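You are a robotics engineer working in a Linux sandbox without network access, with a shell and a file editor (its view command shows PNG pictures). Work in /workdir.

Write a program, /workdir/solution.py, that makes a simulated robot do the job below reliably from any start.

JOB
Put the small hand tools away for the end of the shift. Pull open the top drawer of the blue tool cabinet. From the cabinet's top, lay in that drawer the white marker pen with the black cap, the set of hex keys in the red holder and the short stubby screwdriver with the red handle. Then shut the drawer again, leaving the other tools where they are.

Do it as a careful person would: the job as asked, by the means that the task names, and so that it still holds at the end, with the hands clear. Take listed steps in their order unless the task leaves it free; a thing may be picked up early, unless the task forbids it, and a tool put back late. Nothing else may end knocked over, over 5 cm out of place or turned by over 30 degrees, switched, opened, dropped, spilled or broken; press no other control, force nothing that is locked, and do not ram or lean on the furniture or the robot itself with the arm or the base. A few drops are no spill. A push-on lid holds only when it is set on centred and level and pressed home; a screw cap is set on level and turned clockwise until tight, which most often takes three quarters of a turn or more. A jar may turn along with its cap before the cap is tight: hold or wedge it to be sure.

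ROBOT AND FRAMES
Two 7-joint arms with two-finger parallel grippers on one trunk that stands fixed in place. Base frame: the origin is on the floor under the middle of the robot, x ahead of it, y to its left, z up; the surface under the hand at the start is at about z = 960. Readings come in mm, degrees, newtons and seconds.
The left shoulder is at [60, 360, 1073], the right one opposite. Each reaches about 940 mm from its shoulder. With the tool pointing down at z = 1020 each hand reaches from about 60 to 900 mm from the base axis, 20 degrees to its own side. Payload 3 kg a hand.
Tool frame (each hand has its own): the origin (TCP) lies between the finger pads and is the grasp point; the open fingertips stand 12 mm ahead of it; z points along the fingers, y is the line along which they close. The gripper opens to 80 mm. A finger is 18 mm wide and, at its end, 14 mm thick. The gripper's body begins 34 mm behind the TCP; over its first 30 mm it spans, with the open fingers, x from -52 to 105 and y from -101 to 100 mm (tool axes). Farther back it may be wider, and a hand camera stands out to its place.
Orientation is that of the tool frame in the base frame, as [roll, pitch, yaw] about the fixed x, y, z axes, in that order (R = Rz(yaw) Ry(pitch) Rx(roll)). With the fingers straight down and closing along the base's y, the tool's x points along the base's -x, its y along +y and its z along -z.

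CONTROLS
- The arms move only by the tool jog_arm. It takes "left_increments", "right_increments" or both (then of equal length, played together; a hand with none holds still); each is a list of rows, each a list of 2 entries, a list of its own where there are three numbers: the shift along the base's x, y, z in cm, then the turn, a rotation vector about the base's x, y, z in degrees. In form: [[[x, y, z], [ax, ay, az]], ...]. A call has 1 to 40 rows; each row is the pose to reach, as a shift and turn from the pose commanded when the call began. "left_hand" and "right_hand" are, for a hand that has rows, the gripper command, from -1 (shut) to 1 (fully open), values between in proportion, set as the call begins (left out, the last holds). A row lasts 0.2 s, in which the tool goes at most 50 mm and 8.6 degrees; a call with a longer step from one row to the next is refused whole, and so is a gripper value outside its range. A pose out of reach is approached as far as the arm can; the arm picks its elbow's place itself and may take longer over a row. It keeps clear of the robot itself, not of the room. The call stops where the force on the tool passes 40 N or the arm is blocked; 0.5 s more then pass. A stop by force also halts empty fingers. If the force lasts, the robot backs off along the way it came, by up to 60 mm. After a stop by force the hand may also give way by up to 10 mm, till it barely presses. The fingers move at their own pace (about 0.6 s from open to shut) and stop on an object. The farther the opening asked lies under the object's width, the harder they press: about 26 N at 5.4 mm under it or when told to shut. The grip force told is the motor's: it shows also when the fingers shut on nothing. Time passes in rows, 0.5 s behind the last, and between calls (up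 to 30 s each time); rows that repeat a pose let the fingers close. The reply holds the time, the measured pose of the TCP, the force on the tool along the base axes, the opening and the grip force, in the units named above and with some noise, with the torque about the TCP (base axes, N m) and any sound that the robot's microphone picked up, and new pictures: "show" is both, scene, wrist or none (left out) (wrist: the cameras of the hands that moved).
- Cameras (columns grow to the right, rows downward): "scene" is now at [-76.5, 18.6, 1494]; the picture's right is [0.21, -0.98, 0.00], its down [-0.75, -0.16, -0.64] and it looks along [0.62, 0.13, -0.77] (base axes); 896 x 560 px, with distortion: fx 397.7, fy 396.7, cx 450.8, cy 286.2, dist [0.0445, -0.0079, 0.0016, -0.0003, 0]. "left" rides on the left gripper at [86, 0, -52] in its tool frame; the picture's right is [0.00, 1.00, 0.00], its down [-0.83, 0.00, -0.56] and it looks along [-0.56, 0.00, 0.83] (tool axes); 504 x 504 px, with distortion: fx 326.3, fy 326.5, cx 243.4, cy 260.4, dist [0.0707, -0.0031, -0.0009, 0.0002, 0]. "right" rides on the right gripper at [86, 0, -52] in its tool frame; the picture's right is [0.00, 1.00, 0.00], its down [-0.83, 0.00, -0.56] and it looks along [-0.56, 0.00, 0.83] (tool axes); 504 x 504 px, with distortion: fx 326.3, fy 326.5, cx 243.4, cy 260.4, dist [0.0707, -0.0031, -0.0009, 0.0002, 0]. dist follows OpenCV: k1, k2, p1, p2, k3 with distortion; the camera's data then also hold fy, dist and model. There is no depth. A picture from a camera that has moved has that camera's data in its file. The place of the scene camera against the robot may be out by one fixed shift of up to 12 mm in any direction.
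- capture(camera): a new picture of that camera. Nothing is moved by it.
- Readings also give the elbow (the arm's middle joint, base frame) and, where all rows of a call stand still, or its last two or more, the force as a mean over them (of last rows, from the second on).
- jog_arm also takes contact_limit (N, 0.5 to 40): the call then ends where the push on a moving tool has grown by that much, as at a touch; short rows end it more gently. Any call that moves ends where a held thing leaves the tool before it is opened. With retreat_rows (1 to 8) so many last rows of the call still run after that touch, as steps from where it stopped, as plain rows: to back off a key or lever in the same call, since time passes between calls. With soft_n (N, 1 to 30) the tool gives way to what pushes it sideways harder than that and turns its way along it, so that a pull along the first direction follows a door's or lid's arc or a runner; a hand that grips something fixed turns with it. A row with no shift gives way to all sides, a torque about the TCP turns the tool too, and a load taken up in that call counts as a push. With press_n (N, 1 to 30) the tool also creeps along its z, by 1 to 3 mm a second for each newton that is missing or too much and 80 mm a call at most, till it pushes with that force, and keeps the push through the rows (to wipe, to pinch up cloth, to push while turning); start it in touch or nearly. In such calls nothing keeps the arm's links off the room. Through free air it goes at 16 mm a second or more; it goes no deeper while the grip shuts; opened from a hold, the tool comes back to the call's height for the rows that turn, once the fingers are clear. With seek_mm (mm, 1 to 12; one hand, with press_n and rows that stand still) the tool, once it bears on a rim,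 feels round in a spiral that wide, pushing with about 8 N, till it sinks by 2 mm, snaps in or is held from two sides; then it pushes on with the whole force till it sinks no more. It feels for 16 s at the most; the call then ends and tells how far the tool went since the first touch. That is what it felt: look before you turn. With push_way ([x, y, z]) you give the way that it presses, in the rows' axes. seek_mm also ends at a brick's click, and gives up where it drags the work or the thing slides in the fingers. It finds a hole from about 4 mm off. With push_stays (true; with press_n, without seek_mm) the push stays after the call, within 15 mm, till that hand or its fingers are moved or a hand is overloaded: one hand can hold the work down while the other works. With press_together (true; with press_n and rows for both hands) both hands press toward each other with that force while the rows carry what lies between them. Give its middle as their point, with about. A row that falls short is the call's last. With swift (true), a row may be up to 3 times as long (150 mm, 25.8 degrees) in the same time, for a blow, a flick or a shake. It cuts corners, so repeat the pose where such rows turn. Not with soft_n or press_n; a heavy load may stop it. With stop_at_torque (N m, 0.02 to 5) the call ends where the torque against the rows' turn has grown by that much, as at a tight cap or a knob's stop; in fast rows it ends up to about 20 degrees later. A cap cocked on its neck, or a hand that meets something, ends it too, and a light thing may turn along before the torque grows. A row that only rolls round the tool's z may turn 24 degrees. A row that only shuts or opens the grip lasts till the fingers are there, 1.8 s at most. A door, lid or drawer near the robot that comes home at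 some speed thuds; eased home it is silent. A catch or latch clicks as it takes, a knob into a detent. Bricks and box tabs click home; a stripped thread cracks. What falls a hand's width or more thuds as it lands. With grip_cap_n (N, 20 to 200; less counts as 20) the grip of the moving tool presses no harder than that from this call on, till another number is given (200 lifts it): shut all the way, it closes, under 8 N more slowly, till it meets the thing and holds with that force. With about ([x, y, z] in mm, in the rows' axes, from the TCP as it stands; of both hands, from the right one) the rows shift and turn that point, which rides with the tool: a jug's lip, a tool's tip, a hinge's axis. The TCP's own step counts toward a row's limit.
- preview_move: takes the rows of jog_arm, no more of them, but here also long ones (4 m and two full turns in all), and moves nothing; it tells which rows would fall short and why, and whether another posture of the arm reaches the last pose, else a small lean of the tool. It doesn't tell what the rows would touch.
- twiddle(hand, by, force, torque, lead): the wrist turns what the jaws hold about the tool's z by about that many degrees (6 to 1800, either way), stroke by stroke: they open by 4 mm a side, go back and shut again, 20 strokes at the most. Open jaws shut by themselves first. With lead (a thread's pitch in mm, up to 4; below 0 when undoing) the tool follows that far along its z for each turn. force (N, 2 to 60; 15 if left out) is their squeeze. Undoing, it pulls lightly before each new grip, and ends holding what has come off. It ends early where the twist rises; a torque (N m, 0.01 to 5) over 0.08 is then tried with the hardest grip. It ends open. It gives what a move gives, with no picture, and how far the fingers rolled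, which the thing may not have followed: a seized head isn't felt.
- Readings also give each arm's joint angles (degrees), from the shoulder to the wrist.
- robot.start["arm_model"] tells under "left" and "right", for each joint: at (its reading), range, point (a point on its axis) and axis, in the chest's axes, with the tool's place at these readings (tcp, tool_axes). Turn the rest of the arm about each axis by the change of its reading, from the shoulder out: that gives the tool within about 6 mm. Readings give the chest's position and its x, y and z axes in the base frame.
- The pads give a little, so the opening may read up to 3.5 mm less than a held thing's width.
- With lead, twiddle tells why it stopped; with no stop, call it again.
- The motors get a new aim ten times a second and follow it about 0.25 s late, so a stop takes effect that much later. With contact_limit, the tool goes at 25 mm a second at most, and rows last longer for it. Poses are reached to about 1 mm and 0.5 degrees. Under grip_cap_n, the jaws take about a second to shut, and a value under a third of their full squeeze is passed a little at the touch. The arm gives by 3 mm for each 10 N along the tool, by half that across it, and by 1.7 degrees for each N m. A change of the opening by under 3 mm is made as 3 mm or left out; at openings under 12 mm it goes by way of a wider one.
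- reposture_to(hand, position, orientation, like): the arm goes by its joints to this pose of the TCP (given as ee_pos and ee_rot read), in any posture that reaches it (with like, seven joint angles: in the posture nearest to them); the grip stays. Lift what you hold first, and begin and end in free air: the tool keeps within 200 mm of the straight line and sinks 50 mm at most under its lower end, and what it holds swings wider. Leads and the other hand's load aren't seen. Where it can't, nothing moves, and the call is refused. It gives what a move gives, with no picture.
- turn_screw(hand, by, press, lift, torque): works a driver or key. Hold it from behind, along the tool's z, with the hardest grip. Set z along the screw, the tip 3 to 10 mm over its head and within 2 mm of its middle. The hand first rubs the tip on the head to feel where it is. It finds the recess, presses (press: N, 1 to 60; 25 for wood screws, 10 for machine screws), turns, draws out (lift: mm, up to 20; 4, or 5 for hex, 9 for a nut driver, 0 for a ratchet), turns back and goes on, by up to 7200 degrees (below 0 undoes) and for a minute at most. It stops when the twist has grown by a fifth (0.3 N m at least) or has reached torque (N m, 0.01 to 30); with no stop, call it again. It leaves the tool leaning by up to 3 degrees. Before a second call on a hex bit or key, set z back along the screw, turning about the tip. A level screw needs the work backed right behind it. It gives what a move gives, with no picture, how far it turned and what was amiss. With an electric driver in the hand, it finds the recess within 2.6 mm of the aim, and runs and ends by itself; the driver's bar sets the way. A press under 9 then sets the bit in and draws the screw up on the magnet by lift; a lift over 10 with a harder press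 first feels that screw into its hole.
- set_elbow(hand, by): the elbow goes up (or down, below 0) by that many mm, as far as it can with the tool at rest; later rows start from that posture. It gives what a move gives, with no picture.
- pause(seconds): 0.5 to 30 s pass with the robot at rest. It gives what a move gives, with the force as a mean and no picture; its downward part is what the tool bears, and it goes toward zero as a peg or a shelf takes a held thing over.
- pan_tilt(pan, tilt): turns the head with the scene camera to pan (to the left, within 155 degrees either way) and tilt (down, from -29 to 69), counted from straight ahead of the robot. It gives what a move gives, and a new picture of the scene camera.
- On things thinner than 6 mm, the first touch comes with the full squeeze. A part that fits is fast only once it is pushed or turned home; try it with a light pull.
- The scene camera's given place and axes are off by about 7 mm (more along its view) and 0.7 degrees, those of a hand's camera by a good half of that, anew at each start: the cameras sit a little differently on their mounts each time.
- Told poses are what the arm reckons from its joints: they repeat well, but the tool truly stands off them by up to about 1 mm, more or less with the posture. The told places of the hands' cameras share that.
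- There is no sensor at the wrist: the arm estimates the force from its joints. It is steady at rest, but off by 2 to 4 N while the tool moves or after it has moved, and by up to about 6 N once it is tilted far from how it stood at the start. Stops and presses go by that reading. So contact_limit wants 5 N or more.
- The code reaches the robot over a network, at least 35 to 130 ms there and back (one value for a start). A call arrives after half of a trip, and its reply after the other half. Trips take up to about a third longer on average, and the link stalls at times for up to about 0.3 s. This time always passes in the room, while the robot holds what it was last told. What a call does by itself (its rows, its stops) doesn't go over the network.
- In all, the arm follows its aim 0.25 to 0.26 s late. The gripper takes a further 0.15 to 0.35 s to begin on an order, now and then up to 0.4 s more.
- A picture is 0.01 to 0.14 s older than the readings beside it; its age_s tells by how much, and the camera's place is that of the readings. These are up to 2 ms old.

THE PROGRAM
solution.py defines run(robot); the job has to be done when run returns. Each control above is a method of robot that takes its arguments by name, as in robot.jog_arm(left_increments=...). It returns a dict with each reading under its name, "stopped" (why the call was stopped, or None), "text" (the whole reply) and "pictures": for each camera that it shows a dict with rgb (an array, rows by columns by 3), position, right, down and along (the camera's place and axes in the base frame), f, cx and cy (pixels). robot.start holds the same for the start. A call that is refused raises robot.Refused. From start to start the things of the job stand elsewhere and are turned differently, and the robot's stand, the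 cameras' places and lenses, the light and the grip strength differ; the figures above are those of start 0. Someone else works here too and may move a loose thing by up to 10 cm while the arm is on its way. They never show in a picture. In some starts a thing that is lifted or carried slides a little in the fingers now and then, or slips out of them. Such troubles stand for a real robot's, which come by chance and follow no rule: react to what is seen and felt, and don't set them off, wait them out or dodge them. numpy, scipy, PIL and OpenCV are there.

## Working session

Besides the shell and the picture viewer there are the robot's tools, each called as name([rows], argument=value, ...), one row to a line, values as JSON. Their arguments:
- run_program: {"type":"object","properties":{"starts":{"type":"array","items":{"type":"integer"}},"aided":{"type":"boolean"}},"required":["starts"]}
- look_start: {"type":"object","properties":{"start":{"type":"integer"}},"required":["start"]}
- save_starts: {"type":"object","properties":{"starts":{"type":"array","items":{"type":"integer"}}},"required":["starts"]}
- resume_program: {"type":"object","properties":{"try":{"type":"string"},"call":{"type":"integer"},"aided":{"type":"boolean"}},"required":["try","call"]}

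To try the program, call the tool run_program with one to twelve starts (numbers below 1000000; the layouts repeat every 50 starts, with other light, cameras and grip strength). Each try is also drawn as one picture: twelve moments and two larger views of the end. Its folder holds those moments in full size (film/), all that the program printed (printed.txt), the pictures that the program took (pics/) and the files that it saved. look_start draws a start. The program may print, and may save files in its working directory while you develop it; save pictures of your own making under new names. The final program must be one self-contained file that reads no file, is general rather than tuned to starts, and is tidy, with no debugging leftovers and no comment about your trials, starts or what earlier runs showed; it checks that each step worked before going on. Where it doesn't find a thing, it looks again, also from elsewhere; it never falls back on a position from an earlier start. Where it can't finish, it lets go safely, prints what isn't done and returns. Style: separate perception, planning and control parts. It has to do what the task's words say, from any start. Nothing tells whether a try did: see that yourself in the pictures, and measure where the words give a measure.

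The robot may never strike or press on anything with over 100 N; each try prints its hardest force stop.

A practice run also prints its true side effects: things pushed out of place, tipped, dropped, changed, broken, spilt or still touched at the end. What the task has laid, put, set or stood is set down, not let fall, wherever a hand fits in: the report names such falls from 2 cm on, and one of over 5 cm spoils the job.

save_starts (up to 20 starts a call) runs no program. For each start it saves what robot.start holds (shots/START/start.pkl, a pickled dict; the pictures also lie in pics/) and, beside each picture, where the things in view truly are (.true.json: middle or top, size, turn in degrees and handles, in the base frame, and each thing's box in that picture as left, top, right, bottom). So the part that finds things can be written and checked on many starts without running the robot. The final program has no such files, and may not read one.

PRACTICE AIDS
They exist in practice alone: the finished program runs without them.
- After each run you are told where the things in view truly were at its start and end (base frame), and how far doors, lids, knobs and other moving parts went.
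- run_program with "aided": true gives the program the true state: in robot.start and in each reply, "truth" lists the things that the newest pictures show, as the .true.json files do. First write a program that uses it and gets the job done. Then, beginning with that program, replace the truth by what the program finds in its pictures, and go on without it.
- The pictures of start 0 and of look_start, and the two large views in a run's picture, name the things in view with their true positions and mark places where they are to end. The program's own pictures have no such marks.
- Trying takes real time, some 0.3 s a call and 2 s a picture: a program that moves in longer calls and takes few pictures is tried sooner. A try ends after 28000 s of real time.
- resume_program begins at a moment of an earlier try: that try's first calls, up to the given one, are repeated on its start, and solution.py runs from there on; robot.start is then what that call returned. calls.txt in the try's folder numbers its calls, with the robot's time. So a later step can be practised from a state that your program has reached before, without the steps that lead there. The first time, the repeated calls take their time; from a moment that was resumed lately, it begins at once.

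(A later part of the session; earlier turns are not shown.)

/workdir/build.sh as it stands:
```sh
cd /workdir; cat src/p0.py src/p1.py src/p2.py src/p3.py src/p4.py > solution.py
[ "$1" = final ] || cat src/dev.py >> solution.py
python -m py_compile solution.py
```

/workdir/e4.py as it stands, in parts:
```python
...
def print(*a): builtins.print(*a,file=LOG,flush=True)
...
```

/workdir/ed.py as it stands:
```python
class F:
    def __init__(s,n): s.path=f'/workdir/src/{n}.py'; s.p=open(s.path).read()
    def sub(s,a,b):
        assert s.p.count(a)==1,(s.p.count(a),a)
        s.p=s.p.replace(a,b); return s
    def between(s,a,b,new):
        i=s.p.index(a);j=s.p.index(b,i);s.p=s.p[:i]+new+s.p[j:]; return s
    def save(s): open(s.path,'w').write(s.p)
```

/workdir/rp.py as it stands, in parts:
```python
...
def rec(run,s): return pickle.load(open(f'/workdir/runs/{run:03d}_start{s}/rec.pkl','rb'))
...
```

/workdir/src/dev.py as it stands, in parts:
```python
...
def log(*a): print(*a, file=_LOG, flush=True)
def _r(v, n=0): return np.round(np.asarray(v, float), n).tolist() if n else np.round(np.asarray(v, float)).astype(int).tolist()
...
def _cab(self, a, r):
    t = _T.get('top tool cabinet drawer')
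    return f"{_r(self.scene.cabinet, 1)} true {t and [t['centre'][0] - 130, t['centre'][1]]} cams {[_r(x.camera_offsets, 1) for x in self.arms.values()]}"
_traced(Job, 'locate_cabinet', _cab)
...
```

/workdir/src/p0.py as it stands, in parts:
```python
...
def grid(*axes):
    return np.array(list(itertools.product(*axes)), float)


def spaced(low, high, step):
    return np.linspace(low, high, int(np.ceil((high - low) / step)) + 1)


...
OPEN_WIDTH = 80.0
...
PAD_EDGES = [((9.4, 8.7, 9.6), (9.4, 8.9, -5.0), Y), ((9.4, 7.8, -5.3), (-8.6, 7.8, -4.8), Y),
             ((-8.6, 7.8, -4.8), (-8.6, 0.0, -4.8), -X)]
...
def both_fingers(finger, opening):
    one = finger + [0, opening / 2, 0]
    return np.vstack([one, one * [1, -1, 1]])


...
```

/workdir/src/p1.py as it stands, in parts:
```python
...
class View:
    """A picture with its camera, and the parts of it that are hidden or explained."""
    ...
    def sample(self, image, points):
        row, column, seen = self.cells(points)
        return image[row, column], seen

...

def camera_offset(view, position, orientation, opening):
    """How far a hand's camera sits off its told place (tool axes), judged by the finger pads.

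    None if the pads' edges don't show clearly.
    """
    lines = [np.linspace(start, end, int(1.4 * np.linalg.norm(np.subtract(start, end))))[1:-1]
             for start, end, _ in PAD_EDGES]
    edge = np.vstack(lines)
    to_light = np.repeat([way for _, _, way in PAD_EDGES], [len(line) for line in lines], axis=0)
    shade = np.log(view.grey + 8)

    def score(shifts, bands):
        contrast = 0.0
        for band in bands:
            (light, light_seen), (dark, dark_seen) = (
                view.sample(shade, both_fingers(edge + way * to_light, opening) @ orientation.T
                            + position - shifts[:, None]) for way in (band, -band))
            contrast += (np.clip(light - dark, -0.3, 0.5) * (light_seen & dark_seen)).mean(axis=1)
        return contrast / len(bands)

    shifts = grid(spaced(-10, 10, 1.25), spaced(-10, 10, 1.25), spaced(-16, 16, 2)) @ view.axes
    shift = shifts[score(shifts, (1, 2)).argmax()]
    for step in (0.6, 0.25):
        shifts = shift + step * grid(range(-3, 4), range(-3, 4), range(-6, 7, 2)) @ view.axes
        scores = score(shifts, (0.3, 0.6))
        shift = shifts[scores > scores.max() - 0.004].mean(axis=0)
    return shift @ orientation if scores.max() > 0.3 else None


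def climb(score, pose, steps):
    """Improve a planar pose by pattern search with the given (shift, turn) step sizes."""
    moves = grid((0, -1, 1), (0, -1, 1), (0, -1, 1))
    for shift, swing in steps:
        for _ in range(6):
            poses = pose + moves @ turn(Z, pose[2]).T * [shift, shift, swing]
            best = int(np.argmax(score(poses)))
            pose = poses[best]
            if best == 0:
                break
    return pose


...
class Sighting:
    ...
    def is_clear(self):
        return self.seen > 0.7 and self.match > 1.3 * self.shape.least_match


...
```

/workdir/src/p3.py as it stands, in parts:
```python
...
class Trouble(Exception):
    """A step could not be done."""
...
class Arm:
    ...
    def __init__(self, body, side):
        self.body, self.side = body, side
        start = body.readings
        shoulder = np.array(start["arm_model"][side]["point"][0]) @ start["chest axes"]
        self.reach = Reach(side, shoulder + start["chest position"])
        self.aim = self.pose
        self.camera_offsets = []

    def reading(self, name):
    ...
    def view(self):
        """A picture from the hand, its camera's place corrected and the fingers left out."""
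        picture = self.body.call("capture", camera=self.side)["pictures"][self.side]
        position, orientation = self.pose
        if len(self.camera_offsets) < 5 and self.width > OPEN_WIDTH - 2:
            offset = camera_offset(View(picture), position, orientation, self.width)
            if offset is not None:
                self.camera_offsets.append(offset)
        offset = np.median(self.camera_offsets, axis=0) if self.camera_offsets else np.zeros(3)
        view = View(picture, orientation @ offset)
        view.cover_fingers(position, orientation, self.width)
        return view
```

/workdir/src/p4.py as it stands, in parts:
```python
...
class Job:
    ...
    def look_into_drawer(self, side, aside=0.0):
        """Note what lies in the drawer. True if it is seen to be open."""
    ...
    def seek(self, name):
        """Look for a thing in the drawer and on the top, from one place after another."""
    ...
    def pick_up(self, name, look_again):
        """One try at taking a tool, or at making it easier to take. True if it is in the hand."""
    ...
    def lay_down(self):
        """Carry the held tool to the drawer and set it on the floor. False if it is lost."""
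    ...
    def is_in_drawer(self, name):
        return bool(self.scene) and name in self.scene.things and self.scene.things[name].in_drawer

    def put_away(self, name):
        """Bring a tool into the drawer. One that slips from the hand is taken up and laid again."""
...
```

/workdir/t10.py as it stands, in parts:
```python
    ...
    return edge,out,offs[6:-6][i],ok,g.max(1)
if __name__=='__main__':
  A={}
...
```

```bash
cd /workdir && cat > u11.py <<'EOF'
exec(open('rp.py').read())
def camera_offset2(view, position, orientation, opening):
    lines = [np.linspace(start, end, int(1.4 * np.linalg.norm(np.subtract(start, end))))[1:-1]
             for start, end, _ in PAD_EDGES]
    edge = np.vstack(lines)
    to_light = np.repeat([way for _, _, way in PAD_EDGES], [len(line) for line in lines], axis=0)
    shade = np.log(view.grey + 8)
    cuts = np.cumsum([0] + [len(l) for l in lines] * 2)

    def parts(shifts, bands):
        contrast = 0.0
        for band in bands:
            (light, light_seen), (dark, dark_seen) = (
                view.sample(shade, both_fingers(edge + way * to_light, opening) @ orientation.T
                            + position - shifts[:, None]) for way in (band, -band))
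            contrast += (np.clip(light - dark, -0.3, 0.5) * (light_seen & dark_seen))
        return contrast / len(bands)
    def score(shifts, bands):
        c = parts(shifts, bands).reshape(len(shifts), 2, -1).mean(axis=2)
        return 0.7 * c.min(axis=1) + 0.3 * c.max(axis=1)

    shifts = grid(spaced(-10, 10, 1.25), spaced(-10, 10, 1.25), spaced(-16, 16, 2)) @ view.axes
    sc = score(shifts, (0.6, 1.2))
    res = []
    for _ in range(4):
        shift = shifts[sc.argmax()]
        sc[np.linalg.norm(shifts - shift, axis=1) < 4.5] = -1
        for step in (0.6, 0.25):
            near = shift + step * grid(range(-3, 4), range(-3, 4), range(-6, 7, 2)) @ view.axes
            scores = score(near, (0.3, 0.6))
            shift = near[scores > scores.max() - 0.004].mean(axis=0)
        p = parts(shift[None], (0.3, 0.6))[0]
        res.append((scores.max(), shift @ orientation, np.array([p[a:b].mean() for a, b in zip(cuts, cuts[1:])])))
    return sorted(res, key=lambda r: -r[0])
if __name__ == '__main__':
  run=int(sys.argv[1])
  for s in sys.argv[2:]:
    for side in ('left','right'):
      n=0
      for i,r in enumerate(rec(run,int(s))):
        for m in r['views']:
          if m['width']<78 or m['side']!=side or n>=6: continue
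          n+=1
          res=camera_offset2(View(m['picture']),*m['pose'],m['width'])
          far=[x for x in res if np.linalg.norm(x[1]-res[0][1])>3]
          print(s,side[0],i,f'{res[0][0]:.2f}',res[0][1],(res[0][2]*100).astype(int),*( [f'| {far[0][0]:.2f}',far[0][1],(far[0][2]*100).astype(int)] if far else []))
EOF
python u11.py 20 17 6 7
```

```text
17 l 0 0.48 [-0.4 -0.3 -2.1] [50 49 40 49 49 43] | 0.23 [ 8.  -5.2 -6.6] [46 44 43 20 12  0]
17 l 14 0.48 [-0.1 -0.9 -1.6] [50 47 41 49 46 47] | 0.21 [-4.9 -0.6 -1.3] [ 0 45 -2  2 41 -1]
17 l 16 0.40 [ 1.  -0.6 -2.3] [49 47  0 49 48 -8] | 0.25 [ 8.7  4.3 -6.8] [17 26 -1 49 48 -1]
17 r 0 0.39 [-1.9  1.9  4.1] [ 49  47  11  45  49 -18] | 0.25 [15.1 -9.4 -6.9] [28 34  1  5 34 36]
17 r 1 0.39 [-2.3  2.2  3.9] [49 43  1 49 47 -1] | 0.21 [ 4.9  7.2 -0.2] [-4 29  1 49 49  0]
17 r 2 0.37 [-2.6  2.5  3.9] [48 36 -9 47 50 40] | 0.30 [ 5.6  7.5 -0.1] [11 40  0 46 48 35]
17 r 4 0.38 [-2.7  2.2  3.9] [ 50  36 -12  48  50  40] | 0.31 [ 5.5  7.2 -0.1] [12 41  0 45 49 33]
17 r 5 0.35 [-2.4  2.2  4.2] [ 49  33 -13  49  49  12] | 0.30 [5.2 7.2 0.3] [ 9 43  0 49 48  9]
17 r 7 0.39 [-2.3  2.3  3.9] [49 41  1 45 50 -5] | 0.21 [ 5.3  7.2 -0.3] [-3 27  1 49 49  0]
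6 l 0 0.47 [-3.4 -1.5  5. ] [49 50 40 43 49 41] | 0.30 [14.3  9.5 -5.4] [ 6 40 38 47 40 -5]
6 r 0 0.38 [0.6 1.6 3.6] [ 49  48  11  45  49 -28] | 0.30 [15.8 -7.2 -4.6] [49 44  1  1 38 49]
6 r 1 0.42 [0.3 2.5 3.2] [48 48  6 50 49  8] | 0.25 [ 7.6  7.2 -1.1] [ 0 36  4 49 49  0]
6 r 2 0.32 [ 8.6 -2.5 -1.4] [43 50  3 21 44 -1] | 0.32 [0.1 2.  3.1] [ 49  48  25  49  21 -10]
6 r 4 0.42 [0.5 2.8 3.3] [49 47  8 49 48  6] | 0.25 [ 8.   7.5 -0.9] [ 0 35  3 50 49  2]
6 r 5 0.41 [0.5 1.6 3.4] [49 49  1 50 45  1] | 0.21 [ 8.7 -2.9 -0.7] [48 49  0  2 23 -1]
6 r 7 0.41 [0.4 2.4 3.3] [48 48  5 49 48  5] | 0.25 [ 7.4  7.1 -1. ] [ 0 35  2 49 49  1]
7 l 0 0.39 [-0.6  4.7 10.8] [50 44  3 37 37 48] | 0.23 [  2.8  -0.3 -18.5] [ 9 40  1  4 27 -1]
7 r 0 0.38 [-4.4  0.9  2.8] [ 48  44   8  50  49 -26] | 0.24 [11.4 -9.6 -7.1] [49 46  0  2 36 -1]
7 r 1 0.43 [-5.5  1.6  2.7] [47 48 11 48 49 23] | 0.25 [ 2.   6.5 -1.6] [ 3 31 10 49 50  1]
7 r 2 0.40 [-4.2  1.6  2.6] [ 50  49  44  49  47 -19] | 0.23 [ 3.8 -3.1 -1.4] [39 44 42 24 11  0]
7 r 4 0.43 [-5.   1.6  2.3] [50 48  6 50 47 23] | 0.26 [ 1.8  6.5 -1.8] [ 2 34 11 49 48  1]
7 r 5 0.43 [-4.3  1.2  2.8] [50 49 30 49 47  1] | 0.28 [ 3.7 -3.5 -1.3] [40 43 23 23 31  0]
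7 r 7 0.43 [-5.2  1.6  3.1] [50 48  8 48 50 15] | 0.25 [ 1.8  6.2 -1.2] [ 3 33  8 49 48  0]
```

```bash
cd /workdir && python - <<'EOF'
from ed import F
F('p1').between('def camera_offset(','def climb(','''def camera_offset(view, shade, position, orientation):
    """How far a hand's camera sits off its told place (tool axes), judged by the finger pads.

    shade is the log brightness of one or more pictures with the hand open. None if the edges of
    the two pads don't show clearly.
    """
    lines = [np.linspace(start, end, int(1.4 * np.linalg.norm(np.subtract(start, end))))[1:-1]
             for start, end, _ in PAD_EDGES]
    edge = np.vstack(lines)
    to_light = np.repeat([way for _, _, way in PAD_EDGES], [len(line) for line in lines], axis=0)

    def score(shifts, bands):
        contrast = 0.0
        for band in bands:
            (light, light_seen), (dark, dark_seen) = (
                view.sample(shade, both_fingers(edge + way * to_light, OPEN_WIDTH) @ orientation.T
                            + position - shifts[:, None]) for way in (band, -band))
            contrast += np.clip(light - dark, -0.3, 0.5) * (light_seen & dark_seen) / len(bands)
        worse, better = np.sort(contrast.reshape(len(shifts), 2, -1).mean(axis=2)).T
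        return 0.8 * worse + 0.2 * better

    shifts = grid(spaced(-11, 11, 1), spaced(-11, 11, 1), spaced(-16, 16, 2)) @ view.axes
    shift = shifts[score(shifts, (0.6, 1.2)).argmax()]
    for step in (0.6, 0.25):
        shifts = shift + step * grid(range(-3, 4), range(-3, 4), range(-6, 7, 2)) @ view.axes
        scores = score(shifts, (0.3, 0.6))
        shift = shifts[scores > scores.max() - 0.004].mean(axis=0)
    return shift @ orientation if scores.max() > 0.31 else None


''').save()
F('p3').between('        if len(self.camera_offsets) < 5','        view.cover_fingers','''        if len(self.shades) < 5 and self.width > OPEN_WIDTH - 1:
            view = View(picture)
            self.shades.append(np.log(view.grey + 8))
            offset = camera_offset(view, np.mean(self.shades, axis=0), position, orientation)
            if offset is not None:
                self.camera_offset = offset
        view = View(picture, orientation @ self.camera_offset)
''').sub('''        self.camera_offsets = []
''','''        self.camera_offset = np.zeros(3)
        self.shades = []  # of the first pictures with the hand open
''').save()
F('dev').sub("_r(x.camera_offsets, 1)","_r(x.camera_offset, 1)").save()
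EOF
cat > u10.py <<'EOF'
exec(open('rp.py').read())
for d in sorted(glob.glob('runs/*_start*')):
  run=int(d[5:8])
  if run not in eval(sys.argv[1]): continue
  s=int(d.split('start')[1]); out={'left':[],'right':[]}; sh={'left':[],'right':[]}
  for i,r in enumerate(rec(run,s)):
    for m in r['views']:
        k=m['side']
        if m['width']<79 or len(sh[k])>=5: continue
        v=View(m['picture']); sh[k].append(np.log(v.grey+8)); t=time.time()
        o=camera_offset(v,np.mean(sh[k],axis=0),*m['pose']); t=time.time()-t
        out[k].append(f"{o}")
  for k in('left','right'): print(run,s,k[0],' '.join(out[k]).replace('  ',' '))
print(t)
EOF
python u10.py "[17,19,20]"
```

```text
17 0 l [ 5. -3.3 -1.4]
17 0 r [-5.  1.8 4.5] [-5.5 2.1 4.4] [-5.1 1.8 4.7] [-5.3 2.  4.3] [-4.8 3.  4.9]
17 1 l [-6.8 2.3 6.9] [-7.  2.4 6.7] [-7.2 1.  7.2] [-5.7 2.2 6.7] [-7.1 1.  6.9]
17 1 r [ 1.9 0.7 -0.3] [ 2.  1.2 -0.5] [ 1.7 1. -0.7] [ 1.9 1.3 -0.3] [ 1.3 1. -0.1]
17 2 l [-1.4 1.  3.9]
17 2 r [-2.4 -1.8 3.2] [-3.1 -2.2 2.7] [-3.2 -1.3 3.2] [-3.2 -1.4 2.9] [-3.4 -2.6 3.4]
17 3 l [ 0.2 0.7 -0.5]
17 3 r [-4.6 1.7 3.1] [-5.2 2.7 2.9] [-5.4 2.7 2.6] [-5.1 2.4 3. ] [-4.4 2.1 2.7]
19 12 l [ 2.3 -2. -3.9] [ 3.8 -3. -3.1] [ 2.6 -2.7 -3.9] [ 2.8 -1.6 -3.5] [ 2.5 -2.2 -4. ]
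19 12 r [ 0.1 -3.3 -4.8] [ 0.4 -2.6 -5.2] [ 0.1 -3.7 -4.8] [ 0. -3.4 -5.1] [ 0.2 -2.3 -5.3]
19 17 l [-0.6 -0.2 -2. ]
19 17 r [-2.  2.  4.1] [-2.7 2.4 3.7] [-2.8 2.7 4.1]
19 2 l [-1.1 1.3 4.1]
19 2 r [-2.9 -1.5 3.2] [-3.4 -2.3 3.1] [-3.4 -1.4 2.8] [-3.2 -2.2 3.2] [-3.2 -2.2 3.2]
19 20 l [ 0.5 4.4 -4.5] [ 0.3 4.4 -4.6] [ 0.6 3.3 -4.4] [ 0.1 4. -4.2] [ 0.4 2.9 -4.6]
19 20 r [-2.  0.6 0.2] [-1.2 0.6 0. ] [-1.1 0.2 0.1] [-1.5 -0.2 0.2] [-1.3 1. -0.3]
19 31 l [-0.5 -1.  0.3]
19 31 r [ 2.3 0.3 -0.8] [ 2.4 0.7 -1.4] [ 2.2 0.8 -1.8] [ 2.2 0.7 -1.5] [ 2.  0.9 -1.6]
19 7 l [-0.7 4.7 10.6]
19 7 r [-4.3 1.3 2.9] [-4.8 1.4 2.5]
20 12 l [ 2.4 -1.9 -3.8] [ 3.5 -3. -3.3] [ 2.5 -2.8 -4.3]
20 12 r [ 0.1 -3.3 -4.8] [ 0.5 -2.3 -5.1] [-0. -3.7 -5.3] [ 0.7 -3.4 -5.2] [ 0.2 -3.7 -5. ]
20 17 l [-0.4 -0.3 -2.1] [-0.5 -0.7 -1.3] [ 0.6 -0.5 -2.3]
20 17 r [-1.8 2.  4.2] [-2.7 2.3 3.9] [-2.6 2.4 3.9] [-2.5 2.2 3.7] [-2.4 2.3 4.1]
20 20 l [ 0.6 4.4 -4.4] [ 0.6 3.2 -4.4] [-0.1 3.3 -4.3] [ 1.7 4. -3.7] [ 0.6 3. -4.4]
20 20 r [-1.9 0.5 -0. ] [-1.6 1. -0.3] [-1.2 0.1 -0.2] [-1.4 1.3 -0.2] [-1.3 -0. -0.3]
20 4 l [ 1.8 -2.7 1.2]
20 4 r [-4.2 1.7 -0.5] [-3.3 1. -0.4] [-3.7 1.6 -0.7] [-3.5 1.2 -0.5] [-3.5 1. -0.6]
20 5 l [-4.  2.4 3. ]
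20 5 r [-3.3 0.7 4.8] [-2.6 1.3 4.6] [-2.7 0.7 4.6] [-1.9 1.2 4.5] [-2.7 1.  4.6]
20 6 l [-3.4 -1.7 5. ]
20 6 r [0.7 1.7 3.5] [0.5 2.4 3.3] [0. 2. 3.] [0.6 2.8 3.4] [0.7 1.4 3.5]
20 7 l [-0.5 4.7 10.8]
20 7 r [-5.1 0.7 2.8] [-5.  1.7 2.4] [-4.1 1.6 2.7] [-5.1 1.7 2.2] [-4.3 1.2 2.8]
20 8 l [ 1.8 -1.8 4.9] [ 2.1 -2.  5.4] [ 3. -1.3 5.1]
20 8 r [ 3.2 1.6 -4.4] [ 2.3 1.2 -4.1] [ 2.7 0.7 -4.1] [ 2.3 1.1 -4.1] [ 2.1 1.3 -4.2]
0.1735999584197998
```

```bash
cd /workdir && python - <<'EOF'
from ed import F
F('p4').between('    def put_away(self, name):','    def put_all_away','''    def put_away(self, name):
        """Bring a tool into the drawer. One that slips from the hand is looked for and taken again."""
        for attempt in range(9):
            laid = False
            if self.pick_up(name, look_again=attempt < 4):
                side = self.carry.arm.side
                laid = self.lay_down()
                self.look_into_drawer(side)
            self.seek(name)
            if self.is_in_drawer(name) and (laid or self.scene.things[name].is_clear()):
                return
        raise Trouble("it could not be brought to the drawer")

''').save()
EOF
sh build.sh && echo ok
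```

```text
ok
```

run_program(starts=[34,21,27,29,33,10,14,32], aided=true)

```text
start 34: the program ran to its end; ended at 58 s after 19 calls; force stops 0; side effects: none; picture: runs/021_start34/film.png
truly, at the start (base frame, mm): top tool cabinet drawer middle [571.0, 150.0, 872.0], slid to 0.0 (shut 0.0, open 375.0); marker pen middle [590.0, -163.0, 969.0], turned 5.0 degrees; hex key set middle [759.0, -119.0, 974.0], turned 119.0 degrees; stubby screwdriver middle [852.0, -88.0, 976.0], turned -119.0 degrees; hex key middle [509.0, 448.0, 962.0], turned 7.0 degrees; wire brush middle [488.0, 226.0, 980.0], turned -83.0 degrees; spirit level middle [688.0, 216.0, 986.0], turned -83.0 degrees; flat screwdriver middle [797.0, 260.0, 975.0], turned -95.0 degrees
truly, at the end (base frame, mm): top tool cabinet drawer middle [320.0, 150.0, 872.0], slid to 251.5 (shut 0.0, open 375.0); marker pen middle [590.0, -163.0, 969.0], turned 5.0 degrees; top tool cabinet drawer inside top [410.0, 150.0, 852.0], turned -90.0 degrees; hex key set middle [759.0, -119.0, 974.0], turned 119.0 degrees; stubby screwdriver middle [852.0, -88.0, 976.0], turned -119.0 degrees; hex key middle [509.0, 448.0, 962.0], turned 7.0 degrees
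truly, parts that move: top tool cabinet drawer slides from 0 (shut) to 375 (open) mm: 0 at the start, 0 to 251.5 on the way, 251.5 at the end; second tool cabinet drawer slides from 0 (shut) to 375 (open) mm: 0 at the start, 0 to 0 on the way, 0 at the end; third tool cabinet drawer slides from 0 (shut) to 375 (open) mm: 0 at the start, 0 to 0 on the way, 0 at the end; fourth tool cabinet drawer slides from 0 (shut) to 375 (open) mm: 0 at the start, 0 to 0 on the way, 0 at the end
Not done: the marker pen is not in the drawer (it was not reached); the hex key set is not in the drawer (it was not reached); the stubby screwdriver is not in the drawer (it was not reached); the drawer is not shut; the hand could not be taken away from the pull

start 21: the program ran to its end; ended at 245 s after 96 calls; force stops 0; side effects: none; picture: runs/021_start21/film.png
truly, at the start (base frame, mm): top tool cabinet drawer middle [621.0, 100.0, 872.0], slid to 0.0 (shut 0.0, open 375.0); marker pen middle [544.0, -144.0, 969.0], turned -66.0 degrees; hex key set middle [691.0, -141.0, 974.0], turned -104.0 degrees; stubby screwdriver middle [868.0, -49.0, 976.0], turned -108.0 degrees; wire brush middle [538.0, 176.0, 980.0], turned -83.0 degrees; spirit level middle [683.0, 199.0, 986.0], turned -83.0 degrees; hex key middle [559.0, 398.0, 962.0], turned 7.0 degrees; flat screwdriver middle [792.0, 243.0, 975.0], turned -95.0 degrees
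truly, at the end (base frame, mm): top tool cabinet drawer middle [621.0, 100.0, 872.0], slid to -0.0 (shut 0.0, open 375.0); marker pen middle [624.0, 103.0, 861.0], turned 180.0 degrees; hex key set middle [608.0, 0.0, 866.0], turned -180.0 degrees; stubby screwdriver middle [601.0, 270.0, 869.0], turned 34.0 degrees; hex key middle [559.0, 398.0, 962.0], turned 7.0 degrees
truly, parts that move: top tool cabinet drawer slides from 0 (shut) to 375 (open) mm: 0 at the start, 0 to 248.7 on the way, -0 at the end; second tool cabinet drawer slides from 0 (shut) to 375 (open) mm: 0 at the start, 0 to 0 on the way, 0 at the end; third tool cabinet drawer slides from 0 (shut) to 375 (open) mm: 0 at the start, 0 to 0 on the way, 0 at the end; fourth tool cabinet drawer slides from 0 (shut) to 375 (open) mm: 0 at the start, 0 to 0 on the way, 0 at the end
The three tools are in the shut drawer.

start 27: the program ran to its end; ended at 232 s after 92 calls; force stops 0; side effects: none; picture: runs/021_start27/film.png
truly, at the start (base frame, mm): top tool cabinet drawer middle [571.0, 50.0, 872.0], slid to 0.0 (shut 0.0, open 375.0); marker pen middle [689.0, -212.0, 969.0], turned 173.0 degrees; hex key set middle [787.0, -135.0, 974.0], turned 7.0 degrees; stubby screwdriver middle [823.0, 45.0, 976.0], turned 79.0 degrees; hex key middle [509.0, 348.0, 962.0], turned 7.0 degrees; wire brush middle [488.0, 126.0, 980.0], turned -82.0 degrees; spirit level middle [621.0, 149.0, 986.0], turned -83.0 degrees; flat screwdriver middle [731.0, 193.0, 975.0], turned -95.0 degrees
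truly, at the end (base frame, mm): top tool cabinet drawer middle [571.0, 50.0, 872.0], slid to -0.0 (shut 0.0, open 375.0); marker pen middle [574.0, 53.0, 861.0], turned 180.0 degrees; hex key set middle [590.0, -51.0, 866.0], turned 180.0 degrees; stubby screwdriver middle [658.0, 131.0, 868.0], turned -1.0 degrees; hex key middle [509.0, 348.0, 962.0], turned 7.0 degrees
truly, parts that move: top tool cabinet drawer slides from 0 (shut) to 375 (open) mm: 0 at the start, 0 to 247.2 on the way, -0 at the end; second tool cabinet drawer slides from 0 (shut) to 375 (open) mm: 0 at the start, 0 to 0 on the way, 0 at the end; third tool cabinet drawer slides from 0 (shut) to 375 (open) mm: 0 at the start, 0 to 0 on the way, 0 at the end; fourth tool cabinet drawer slides from 0 (shut) to 375 (open) mm: 0 at the start, 0 to 0 on the way, 0 at the end
The three tools are in the shut drawer.

start 29: the program ran to its end; ended at 259 s after 105 calls; force stops 0; side effects: none; picture: runs/021_start29/film.png
truly, at the start (base frame, mm): top tool cabinet drawer middle [571.0, 50.0, 872.0], slid to 0.0 (shut 0.0, open 375.0); marker pen middle [610.0, 23.0, 969.0], turned 65.0 degrees; hex key set middle [817.0, -205.0, 974.0], turned 74.0 degrees; stubby screwdriver middle [844.0, -14.0, 976.0], turned -117.0 degrees; wire brush middle [488.0, 126.0, 980.0], turned -82.0 degrees; hex key middle [509.0, 348.0, 962.0], turned 7.0 degrees; spirit level middle [711.0, 149.0, 986.0], turned -83.0 degrees; flat screwdriver middle [820.0, 193.0, 975.0], turned -95.0 degrees
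truly, at the end (base frame, mm): top tool cabinet drawer middle [571.0, 50.0, 872.0], slid to -0.0 (shut 0.0, open 375.0); marker pen middle [600.0, 49.0, 861.0], turned 0.0 degrees; hex key set middle [590.0, -51.0, 866.0], turned 180.0 degrees; stubby screwdriver middle [547.0, 169.0, 869.0], turned 35.0 degrees; hex key middle [509.0, 348.0, 962.0], turned 7.0 degrees
truly, parts that move: top tool cabinet drawer slides from 0 (shut) to 375 (open) mm: 0 at the start, 0 to 246.3 on the way, -0 at the end; second tool cabinet drawer slides from 0 (shut) to 375 (open) mm: 0 at the start, 0 to 0 on the way, 0 at the end; third tool cabinet drawer slides from 0 (shut) to 375 (open) mm: 0 at the start, 0 to 0 on the way, 0 at the end; fourth tool cabinet drawer slides from 0 (shut) to 375 (open) mm: 0 at the start, 0 to 0 on the way, 0 at the end
The three tools are in the shut drawer.

start 33: the program ran to its end; ended at 242 s after 97 calls; force stops 0; side effects: none; picture: runs/021_start33/film.png
truly, at the start (base frame, mm): top tool cabinet drawer middle [571.0, 0.0, 872.0], slid to 0.0 (shut 0.0, open 375.0); marker pen middle [534.0, -187.0, 969.0], turned 65.0 degrees; hex key set middle [605.0, -191.0, 974.0], turned -88.0 degrees; stubby screwdriver middle [864.0, -86.0, 976.0], turned -86.0 degrees; spirit level middle [688.0, 65.0, 986.0], turned -83.0 degrees; flat screwdriver middle [797.0, 109.0, 975.0], turned -95.0 degrees; hex key middle [509.0, 298.0, 962.0], turned 7.0 degrees; wire brush middle [488.0, 76.0, 980.0], turned -83.0 degrees
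truly, at the end (base frame, mm): top tool cabinet drawer middle [571.0, 0.0, 872.0], slid to -0.0 (shut 0.0, open 375.0); marker pen middle [577.0, 0.0, 861.0], turned 0.0 degrees; hex key set middle [591.0, 101.0, 866.0], turned -180.0 degrees; stubby screwdriver middle [565.0, -90.0, 868.0], turned 27.0 degrees; hex key middle [509.0, 298.0, 962.0], turned 7.0 degrees
truly, parts that move: top tool cabinet drawer slides from 0 (shut) to 375 (open) mm: 0 at the start, 0 to 248.5 on the way, -0 at the end; second tool cabinet drawer slides from 0 (shut) to 375 (open) mm: 0 at the start, 0 to 0 on the way, 0 at the end; third tool cabinet drawer slides from 0 (shut) to 375 (open) mm: 0 at the start, 0 to 0 on the way, 0 at the end; fourth tool cabinet drawer slides from 0 (shut) to 375 (open) mm: 0 at the start, 0 to 0 on the way, 0 at the end
The three tools are in the shut drawer.

start 10: the program crashed; ended at 118 s after 47 calls; force stops 0; side effects: none; picture: runs/021_start10/film.png
truly, at the start (base frame, mm): top tool cabinet drawer middle [571.0, 50.0, 872.0], slid to 0.0 (shut 0.0, open 375.0); marker pen middle [585.0, -215.0, 969.0], turned 27.0 degrees; hex key set middle [844.0, -26.0, 974.0], turned 119.0 degrees; stubby screwdriver middle [805.0, -158.0, 976.0], turned -105.0 degrees; spirit level middle [639.0, 149.0, 986.0], turned -83.0 degrees; flat screwdriver middle [749.0, 193.0, 975.0], turned -95.0 degrees; hex key middle [509.0, 348.0, 962.0], turned 7.0 degrees; wire brush middle [488.0, 126.0, 980.0], turned -83.0 degrees
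truly, at the end (base frame, mm): top tool cabinet drawer middle [324.0, 50.0, 872.0], slid to 247.3 (shut 0.0, open 375.0); marker pen middle [329.0, 50.0, 861.0], turned 0.0 degrees; top tool cabinet drawer inside top [414.0, 50.0, 852.0], turned -90.0 degrees; hex key set middle [844.0, -26.0, 974.0], turned 119.0 degrees; stubby screwdriver middle [805.0, -158.0, 976.0], turned -105.0 degrees; flat screwdriver middle [749.0, 193.0, 975.0], turned -95.0 degrees; spirit level middle [639.0, 149.0, 986.0], turned -83.0 degrees; second tool cabinet drawer middle [571.0, 50.0, 779.0], slid to 0.0 (shut 0.0, open 375.0); wire brush middle [488.0, 126.0, 980.0], turned -83.0 degrees; third tool cabinet drawer middle [571.0, 50.0, 685.0], slid to 0.0 (shut 0.0, open 375.0)
truly, parts that move: top tool cabinet drawer slides from 0 (shut) to 375 (open) mm: 0 at the start, 0 to 247.3 on the way, 247.3 at the end; second tool cabinet drawer slides from 0 (shut) to 375 (open) mm: 0 at the start, 0 to 0 on the way, 0 at the end; third tool cabinet drawer slides from 0 (shut) to 375 (open) mm: 0 at the start, 0 to 0 on the way, 0 at the end; fourth tool cabinet drawer slides from 0 (shut) to 375 (open) mm: 0 at the start, 0 to 0 on the way, 0 at the end
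Traceback (most recent call last):
  File "solution.py", line 1649, in run
    try: _run(robot)
         ~~~~^^^^^^^
  File "solution.py", line 1558, in run
    job.do()
    ~~~~~~^^
  File "solution.py", line 1537, in do
    self.put_all_away()
    ~~~~~~~~~~~~~~~~~^^
  File "solution.py", line 1528, in put_all_away
    self.put_away(name)
    ~~~~~~~~~~~~~^^^^^^
  File "solution.py", line 1628, in g
    r = f(self, *a, **k)
  File "solution.py", line 1512, in put_away
    if self.pick_up(name, look_again=attempt < 4):
       ~~~~~~~~~~~~^^^^^^^^^^^^^^^^^^^^^^^^^^^^^^
  File "solution.py", line 1411, in pick_up
    or look_again and not self.lies_between_fingers(arm, thing)):
                          ~~~~~~~~~~~~~~~~~~~~~~~~~^^^^^^^^^^^^
  File "solution.py", line 1614, in lies_between_fingers
    arm.view = view; ok = _lb(self, arm, t); del arm.view
                          ~~~^^^^^^^^^^^^^^
  File "solution.py", line 1399, in lies_between_fingers
    fit = finder.refine(thing.shape, thing.pose, (1.2, 0.6))
  File "solution.py", line 582, in refine
    return self.judge(shape, climb(lambda poses: self.weigh(shape, poses, 1500)[0], pose, steps))
                             ~~~~~^^^^^^^^^^^^^^^^^^^^^^^^^^^^^^^^^^^^^^^^^^^^^^^^^^^^^^^^^^^^^^
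  File "solution.py", line 424, in climb
    best = int(np.argmax(score(poses)))
                         ~~~~~^^^^^^^
  File "solution.py", line 582, in <lambda>
    return self.judge(shape, climb(lambda poses: self.weigh(shape, poses, 1500)[0], pose, steps))
                                                 ~~~~~~~~~~^^^^^^^^^^^^^^^^^^^^
  File "solution.py", line 566, in weigh
    points, looks = shape.aspect(turn(Z, -poses[0, 2]) @ sight)
                    ~~~~~~~~~~~~^^^^^^^^^^^^^^^^^^^^^^^^^^^^^^^
  File "solution.py", line 168, in aspect
    low = cells.min(axis=0) - 5
          ~~~~~~~~~^^^^^^^^
ValueError: zero-size array to reduction operation minimum which has no identity

start 14: the program ran to its end; ended at 287 s after 121 calls; force stops 0; side effects: none; picture: runs/021_start14/film.png
truly, at the start (base frame, mm): top tool cabinet drawer middle [571.0, 50.0, 872.0], slid to 0.0 (shut 0.0, open 375.0); marker pen middle [545.0, -190.0, 969.0], turned 179.0 degrees; hex key set middle [750.0, -211.0, 974.0], turned -127.0 degrees; stubby screwdriver middle [848.0, -9.0, 976.0], turned -59.0 degrees; wire brush middle [488.0, 126.0, 980.0], turned -83.0 degrees; hex key middle [509.0, 348.0, 962.0], turned 7.0 degrees; spirit level middle [655.0, 149.0, 986.0], turned -83.0 degrees; flat screwdriver middle [764.0, 193.0, 975.0], turned -95.0 degrees
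truly, at the end (base frame, mm): top tool cabinet drawer middle [571.0, 50.0, 872.0], slid to -0.0 (shut 0.0, open 375.0); marker pen middle [574.0, 54.0, 861.0], turned 180.0 degrees; hex key set middle [591.0, 154.0, 866.0], turned 180.0 degrees; stubby screwdriver middle [627.0, -47.0, 868.0], turned -3.0 degrees; hex key middle [509.0, 348.0, 962.0], turned 7.0 degrees
truly, parts that move: top tool cabinet drawer slides from 0 (shut) to 375 (open) mm: 0 at the start, 0 to 248.5 on the way, -0 at the end; second tool cabinet drawer slides from 0 (shut) to 375 (open) mm: 0 at the start, 0 to 0 on the way, 0 at the end; third tool cabinet drawer slides from 0 (shut) to 375 (open) mm: 0 at the start, 0 to 0 on the way, 0 at the end; fourth tool cabinet drawer slides from 0 (shut) to 375 (open) mm: 0 at the start, 0 to 0 on the way, 0 at the end
The three tools are in the shut drawer.

start 32: the program ran to its end; ended at 248 s after 99 calls; force stops 0; side effects: none; picture: runs/021_start32/film.png
truly, at the start (base frame, mm): top tool cabinet drawer middle [571.0, 50.0, 872.0], slid to 0.0 (shut 0.0, open 375.0); marker pen middle [509.0, -99.0, 969.0], turned 139.0 degrees; hex key set middle [825.0, -255.0, 974.0], turned -170.0 degrees; stubby screwdriver middle [844.0, 141.0, 976.0], turned -114.0 degrees; spirit level middle [633.0, 149.0, 986.0], turned -83.0 degrees; hex key middle [509.0, 348.0, 962.0], turned 7.0 degrees; wire brush middle [488.0, 126.0, 980.0], turned -83.0 degrees; flat screwdriver middle [742.0, 193.0, 975.0], turned -95.0 degrees; second tool cabinet drawer middle [571.0, 50.0, 779.0], slid to 0.0 (shut 0.0, open 375.0)
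truly, at the end (base frame, mm): top tool cabinet drawer middle [571.0, 50.0, 872.0], slid to -0.0 (shut 0.0, open 375.0); marker pen middle [574.0, 52.0, 861.0], turned -180.0 degrees; hex key set middle [597.0, -48.0, 866.0], turned 0.0 degrees; stubby screwdriver middle [577.0, 150.0, 868.0], turned 6.0 degrees; hex key middle [509.0, 348.0, 962.0], turned 7.0 degrees
truly, parts that move: top tool cabinet drawer slides from 0 (shut) to 375 (open) mm: 0 at the start, 0 to 247.3 on the way, -0 at the end; second tool cabinet drawer slides from 0 (shut) to 375 (open) mm: 0 at the start, 0 to 0 on the way, 0 at the end; third tool cabinet drawer slides from 0 (shut) to 375 (open) mm: 0 at the start, 0 to 0 on the way, 0 at the end; fourth tool cabinet drawer slides from 0 (shut) to 375 (open) mm: 0 at the start, 0 to 0 on the way, 0 at the end
The three tools are in the shut drawer.
```

```bash
cd /workdir && python sm.py 21; sed -n 1,40p runs/021_start34/log.txt | cut -c1-260; echo; tail -42 runs/021_start10/log.txt | head -14 | cut -c1-260
```

```text
021_start10 
  MARK [r c1.1 p14] BOT3 m0.60 e[-1,-1] low-0.2 
  HEX Traceback (most recent call last): 
  >> Traceback (most recent call last):
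  File "<frozen runpy>", line 203, in _run_module_as_main
  File "<frozen runpy>", line 88, in _run_code
  File "solution.py", line 1649, in run
    try: _run(robot)
         ~~~~^^^^^^^
  File "solution.py", line 1558, in run
    job.do()
    ~~~~~~^^
  File "solution.py", line 1537, in do
    self.put_all_away()
    ~~~~~~~~~~~~~~~~~^^
  File "solution.py", line 1528, in put_all_away
    self.put_away(name)
    ~~~~~~~~~~~~~^^^^^^
  File "solution.py", line 1628, in g
    r = f(self, *a, **k)
  File "solution.py", line 1512, in put_away
    if self.pick_up(name, look_again=attempt < 4):
       ~~~~~~~~~~~~^^^^^^^^^^^^^^^^^^^^^^^^^^^^^^
  File "solution.py", line 1411, in pick_up
    or look_again and not self.lies_between_fingers(arm, thing)):
                          ~~~~~~~~~~~~~~~~~~~~~~~~~^^^^^^^^^^^^
  File "solution.py", line 1614, in lies_between_fingers
    arm.view = view; ok = _lb(self, arm, t); del arm.view
                          ~~~^^^^^^^^^^^^^^
  File "solution.py", line 1399, in lies_between_fingers
    fit = finder.refine(thing.shape, thing.pose, (1.2, 0.6))
  File "solution.py", line 582, in refine
    return self.judge(shape, climb(lambda poses: self.weigh(shape, poses, 1500)[0], pose, steps))
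                             ~~~~~^^^^^^^^^^^^^^^^^^^^^^^^^^^^^^^^^^^^^^^^^^^^^^^^^^^^^^^^^^^^^^
  File "solution.py", line 424, in climb
    best = int(np.argmax(score(poses)))
                         ~~~~~^^^^^^^
  File "solution.py", line 582, in <lambda>
    return self.judge(shape, climb(lambda poses: self.weigh(shape, poses, 1500)[0], pose, steps))
                                                 ~~~~~~~~~~^^^^^^^^^^^^^^^^^^^^
  File "solution.py", line 566, in weigh
    points, looks = shape.aspect(turn(Z, -poses[0, 2]) @ sight)
                    ~~~~~~~~~~~~^^^^^^^^^^^^^^^^^^^^^^^^^^^^^^^
  File "solution.py", line 168, in aspect
    low = cells.min(axis=0) - 5
          ~~~~~~~~~^^^^^^^^
    return umr_minimum(a, axis, None, out, keepdims, initial, where)
ValueError: zero-size array to reduction operation minimum which has no identity
021_start14 
  MARK [r c1.1 p14] BOT3 GONE m-0.88 e[-83,51] [r c2.0 p14 gap10] BOT6 m0.59 e[-1,-1] low0.7 
  HEX [r c1.7 p14] BOT9 m0.56 e[-1,-2] SLIP[644.4,-140.7,1052.9] RESURVEY str [r c1.9 p0] BOT14 m0.25 e[0,-3] low0.1 
  STUB [l c5.7 p-21 r6] BOT17 m0.91 e[0,0] SLIP[350.8,-44.7,934.6] low60.7 
021_start21 
  MARK [r c1.2 p14 gap10] BOT3 m0.60 e[0,0] low1.5 
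  HEX [r c1.4 p14] BOT6 m0.67 e[-1,-1] low0.6 
  STUB [r c8.2 p42 k-36 gap19] BOT10 m0.97 e[-1,0] SHORT#75 low0.7 
021_start27 
  MARK [r c1.3 p14] BOT3 m0.61 e[-1,-2] low0.1 
  HEX [r c1.8 p14] BOT6 m0.63 e[0,1] low0.3 
  STUB [r c5.8 p-28 r-6] BOT9 m0.81 e[0,1] SLIP[355.8,137.4,914.4] low42.2 str 
021_start29 
  MARK [r c4.4 p-14 r-4] BOT4 m0.46 e[-2,-1] low0.2 
  HEX [r c2.7 p-14] BOT7 GONE m-0.08 e[0,0] SEE8:stub(0,-5,21)m0.71 [r c4.1 p14 r4 k12] BOT10 m0.79 e[0,0] low-1.0 
  STUB [r c8.3 p35 k-36 gap19] BOT13 m0.92 e[1,0] low0.2 
021_start32 
  MARK [r c1.1 p14] BOT4 m0.57 e[0,0] low2.5 
  HEX [r c3.4 p14 r8] BOT7 m0.71 e[2,1] low0.6 
  STUB [l c5.7 p35 r6 k-12] BOT10 m0.97 e[0,1] low1.1 
021_start33 
  MARK [r c1.2 p14 gap10] BOT3 m0.72 e[-3,1] low1.9 
  HEX [r c1.8 p0] BOT6 m0.41 e[0,-2] low0.4 str 
  STUB [r c8.7 p-28 r-6 k-24 gap19] BOT9 m0.78 e[-1,-1] low1.2 str 
021_start34  
  >> Not done: the marker pen is not in the drawer (it was not reached); the hex key set is not in the drawer (it was not reached); the stubby screwdriver is not in the drawer (it was not reached); the drawer is not shut; the hand could not be taken away from the pull
  #1 pan_tilt 
  #2 t5.5 l n15 [653.3, 399.8, 1240.0] [180, 0, 92] F[0, 0, 1] w80.0 q[0, 7, -4, 85, 1, 88, -93]   
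  #3 capture left
  #4 t9.6 r n16 [666.9, -127.8, 1239.8] [180, 0, -89] F[1, 0, 0] w80.0 q[11, 20, 14, 67, -5, 93, -68]   
  #5 capture right
SEE0 survey top spir e[3, -1, -180] m0.94 | wire e[5, 0, 1] m0.90 s0.9 | hex  e[0, 1, 0] m0.91 | stub e[-2, 2, 4] m0.63 | flat e[2, -3, 0] m0.85 | mark e[1, 1, 0] m0.78 10.4s cab [441.0, 147.7, 0.3]
LOCATE_CABINET [441.0, 147.7, 0.3] true [441.0, 150.0] cams [[-3.2, -5.4, 7.2], [-0.6, -0.7, -5.3]]
OPEN_DRAWER
  #6 t20.6 l n15 [419.9, 559.5, 1242.9] [-180, 0, 180] F[0, -1, 0] w80.0 q[-16, -26, -10, 120, -4, 86, -25]   
  #7 t24.4 r n16 [345.9, 139.8, 1149.6] [180, 0, -180] F[0, -2, 0] w56.0 q[33, 3, 28, 104, -1, 74, 61]   
  #8 t27.6 r n0 [345.5, 139.4, 1139.5] [-90, 0, -80] F[1, 0, -6] w56.0 q[40, -3, 36, 134, -105, 71, 44]   
  #9 t30.0 r n9 [361.3, 139.9, 916.5] [-90, 0, -80] F[0, -1, -3] w56.0 q[48, 30, 29, 131, -120, 92, 64]   
  #10 t33.4 r n14 [410.9, 139.4, 916.5] [-90, 0, -80] F[-1, 1, -4] w56.0 q[45, 31, 26, 128, -125, 88, 63] cl10  
  #11 t36.0 r n4 [410.6, 139.6, 915.5] [-90, 0, -80] F[-2, 1, -8] w24.0 q[45, 31, 26, 128, -125, 88, 63]   
  #12 t37.4 r n4 [410.6, 139.6, 915.5] [-90, 0, -80] F[-2, 0, -8] w24.0 q[45, 31, 26, 128, -125, 88, 63]   
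  #13 t39.6 r n8 [394.5, 139.4, 915.5] [-90, 0, -80] F[6, 2, -11] w24.0 q[46, 31, 27, 129, -123, 89, 64]   
  #14 t43.8 r n18 [159.1, 139.6, 915.7] [-90, 0, -80] F[6, 3, -15] w24.0 q[64, 35, 41, 131, -100, 110, 66]   
  #15 t46.8 r n4 [159.2, 139.3, 914.3] [-90, 0, -80] F[0, 1, -5] w56.0 q[63, 34, 41, 131, -100, 110, 66]   
  #16 t48.6 r n6 [128.9, 138.8, 917.8] [-90, 0, -80] F[1, 0, -4] w56.0 q[66, 36, 42, 130, -97, 112, 66]   
  #17 t51.0 r n9 [128.6, 138.6, 1141.2] [-90, 0, -80] F[0, 1, -5] w56.0 q[56, -3, 50, 133, -84, 93, 41]   
PUT_BACK
PUT_BACK
  #18 t56.0 r n22 [363.6, -425.9, 1222.9] [-178, 17, -160] F[0, 0, -2] w80.0 q[54, -79, -34, 143, -42, 94, 12]   
  #19 t58.0 r n7 [420.0, -560.3, 1242.8] [180, 0, -180] F[0, 0, -1] w80.0 q[56, -58, -49, 116, -42, 106, 12]   

         ~~~~^^^^^^^
  File "solution.py", line 1558, in run
    job.do()
    ~~~~~~^^
  File "solution.py", line 1537, in do
    self.put_all_away()
    ~~~~~~~~~~~~~~~~~^^
  File "solution.py", line 1528, in put_all_away
    self.put_away(name)
    ~~~~~~~~~~~~~^^^^^^
  File "solution.py", line 1628, in g
    r = f(self, *a, **k)
  File "solution.py", line 1512, in put_away
    if self.pick_up(name, look_again=attempt < 4):
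```

```bash
cd /workdir && grep -h "out of reach" runs/02*/log.txt runs/019*/log.txt | cut -c1-420 | head; grep -n -A3 -B3 "#75 " runs/021_start21/log.txt | cut -c1-200; grep -n "HEX\|hex key set" -A22 runs/021_start10/log.txt | head -40 | cut -c1-220; grep -h "#1[2-7] " runs/021_start3[23]/log.txt | cut -c1-120
```

```text
  #75 t188.0 r n21 [584.5, 147.1, 1063.6] [158, -9, -126] F[-2, 0, -2] w42.6 q[37, 59, 5, 27, 15, 108, -10]   right hand out of reach, approached as far as the arm can: row 10 (row 10: the arm is stretched; short by 10.0 mm and 5.0 degrees)
105-  #73 t179.8 r n6 [877.3, -24.0, 1052.4] [-180, -42, 33] F[1, 0, 2] w43.6 q[10, 51, 19, 62, -8, 28, -191]   
106-LAY_DOWN
107-  #74 t185.4 r n22 [674.2, 95.8, 1059.5] [177, 11, -79] F[-2, -1, -1] w42.6 q[31, 44, 4, 56, 9, 79, -68]   
108:  #75 t188.0 r n21 [584.5, 147.1, 1063.6] [158, -9, -126] F[-2, 0, -2] w42.6 q[37, 59, 5, 27, 15, 108, -10]   right hand out of reach, approached as far as the arm can: row 10 (row 10: the arm is 
109-  #76 t190.3 r n5 [584.9, 145.8, 1065.1] [158, -9, -126] F[-2, 0, -2] w42.6 q[37, 60, 5, 26, 15, 108, -10]   
110-  #77 t193.9 r n15 [326.9, 255.3, 1052.7] [180, -42, 180] F[-4, 2, -2] w42.6 q[55, 39, 2, 66, 33, 99, 54]   
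111-  #78 t197.3 r n14 [326.7, 254.8, 931.6] [180, -42, 180] F[-2, 1, -2] w42.6 q[56, 45, 0, 74, 34, 88, 47]   
56:PUT_AWAY hex key set
57-PLAN left c6.9 p-28 r8 k0 gap14 at[839.6, -21.9, 982.9] pushNone
58-  #41 t103.6 r n20 [420.1, -560.3, 1242.4] [-180, 0, 180] F[-2, 0, -2] w79.6 q[56, -58, -49, 116, -42, 106, 11]   
59-  #42 t108.5 l n22 [839.3, -21.9, 1054.2] [171, 28, 114] F[2, 2, -1] w80.0 q[17, 55, 14, 48, 0, 52, -40]   
60-  #43 capture left
61-SEE5 update top spir e[-3, 2, 180] m0.94 | wire e[1, 5, 1] m0.87 s0.9 | hex  e[-1, 2, -1] m0.76 | stub e[2, 0, 3] m0.86 | flat e[-3, 0, -1] m0.82 0.1s cab [442.0, 53.5, -0.2]
62-PLAN left c6.8 p-28 r8 k0 gap14 at[839.0, -18.1, 982.9] pushNone
63-  #44 t112.0 l n5 [838.7, -17.9, 1054.1] [171, 28, 114] F[3, 2, -1] w80.0 q[17, 54, 14, 50, 0, 51, -41]   
64-  #45 t113.7 l n4 [838.7, -17.8, 1054.2] [171, 28, 114] F[3, 2, -1] w63.2 q[17, 54, 14, 50, 0, 51, -41]   
65-  #46 t117.9 l n18 [838.6, -17.9, 982.3] [171, 28, 114] F[-1, 1, 0] w63.2 q[16, 56, 15, 56, 0, 43, -42] cl8  
66-  #47 capture left
67-Traceback (most recent call last):
68-  File "solution.py", line 1649, in run
69-    try: _run(robot)
70-         ~~~~^^^^^^^
71-  File "solution.py", line 1558, in run
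72-    job.do()
73-    ~~~~~~^^
74-  File "solution.py", line 1537, in do
75-    self.put_all_away()
76-    ~~~~~~~~~~~~~~~~~^^
77-  File "solution.py", line 1528, in put_all_away
78-    self.put_away(name)
  #12 t36.9 r n4 [409.2, 140.2, 915.7] [-90, 0, -80] F[-2, 0, -8] w24.0 q[43, 32, 29, 128, -125, 89, 63]   
  #13 t38.9 r n7 [392.4, 140.3, 915.6] [-90, 0, -80] F[5, 3, -8] w24.0 q[44, 31, 30, 129, -123, 91, 63]   
  #14 t43.1 r n18 [162.0, 140.2, 915.6] [-90, 0, -80] F[5, 0, -8] w24.0 q[61, 36, 43, 130, -101, 111, 66]   
  #15 t46.5 r n4 [162.0, 140.2, 914.7] [-90, 0, -80] F[2, -2, -1] w55.9 q[61, 36, 43, 131, -101, 111, 66]   
  #16 t48.2 r n6 [135.1, 139.4, 916.6] [-90, 0, -80] F[3, 0, 0] w55.9 q[64, 37, 44, 130, -98, 113, 66]   
  #17 t50.6 r n9 [134.9, 139.8, 1140.0] [-90, 0, -80] F[1, 0, -3] w55.9 q[53, -3, 53, 133, -85, 93, 42]   
  #12 t36.4 r n4 [410.3, 140.1, 915.3] [-90, 0, -80] F[-4, -4, -1] w23.8 q[44, 31, 27, 128, -124, 88, 63]   
  #13 t38.4 r n7 [393.7, 140.4, 915.3] [-90, 0, -80] F[3, -6, -3] w23.8 q[45, 31, 28, 129, -123, 90, 63]   
  #14 t42.6 r n18 [162.1, 140.5, 915.2] [-90, 0, -80] F[2, -7, 0] w23.8 q[62, 35, 42, 130, -100, 110, 66]   
  #15 t44.6 r n4 [160.7, 141.2, 916.3] [-90, 0, -80] F[0, -4, 1] w56.0 q[62, 35, 42, 130, -100, 110, 66]   
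  #16 t46.5 r n6 [135.2, 141.3, 916.2] [-90, 0, -80] F[-1, -5, 0] w56.0 q[65, 36, 43, 129, -98, 112, 66]   
  #17 t48.9 r n9 [134.9, 141.1, 1139.7] [-90, 0, -80] F[-2, -6, 1] w56.0 q[55, -2, 51, 133, -85, 93, 41]   
```

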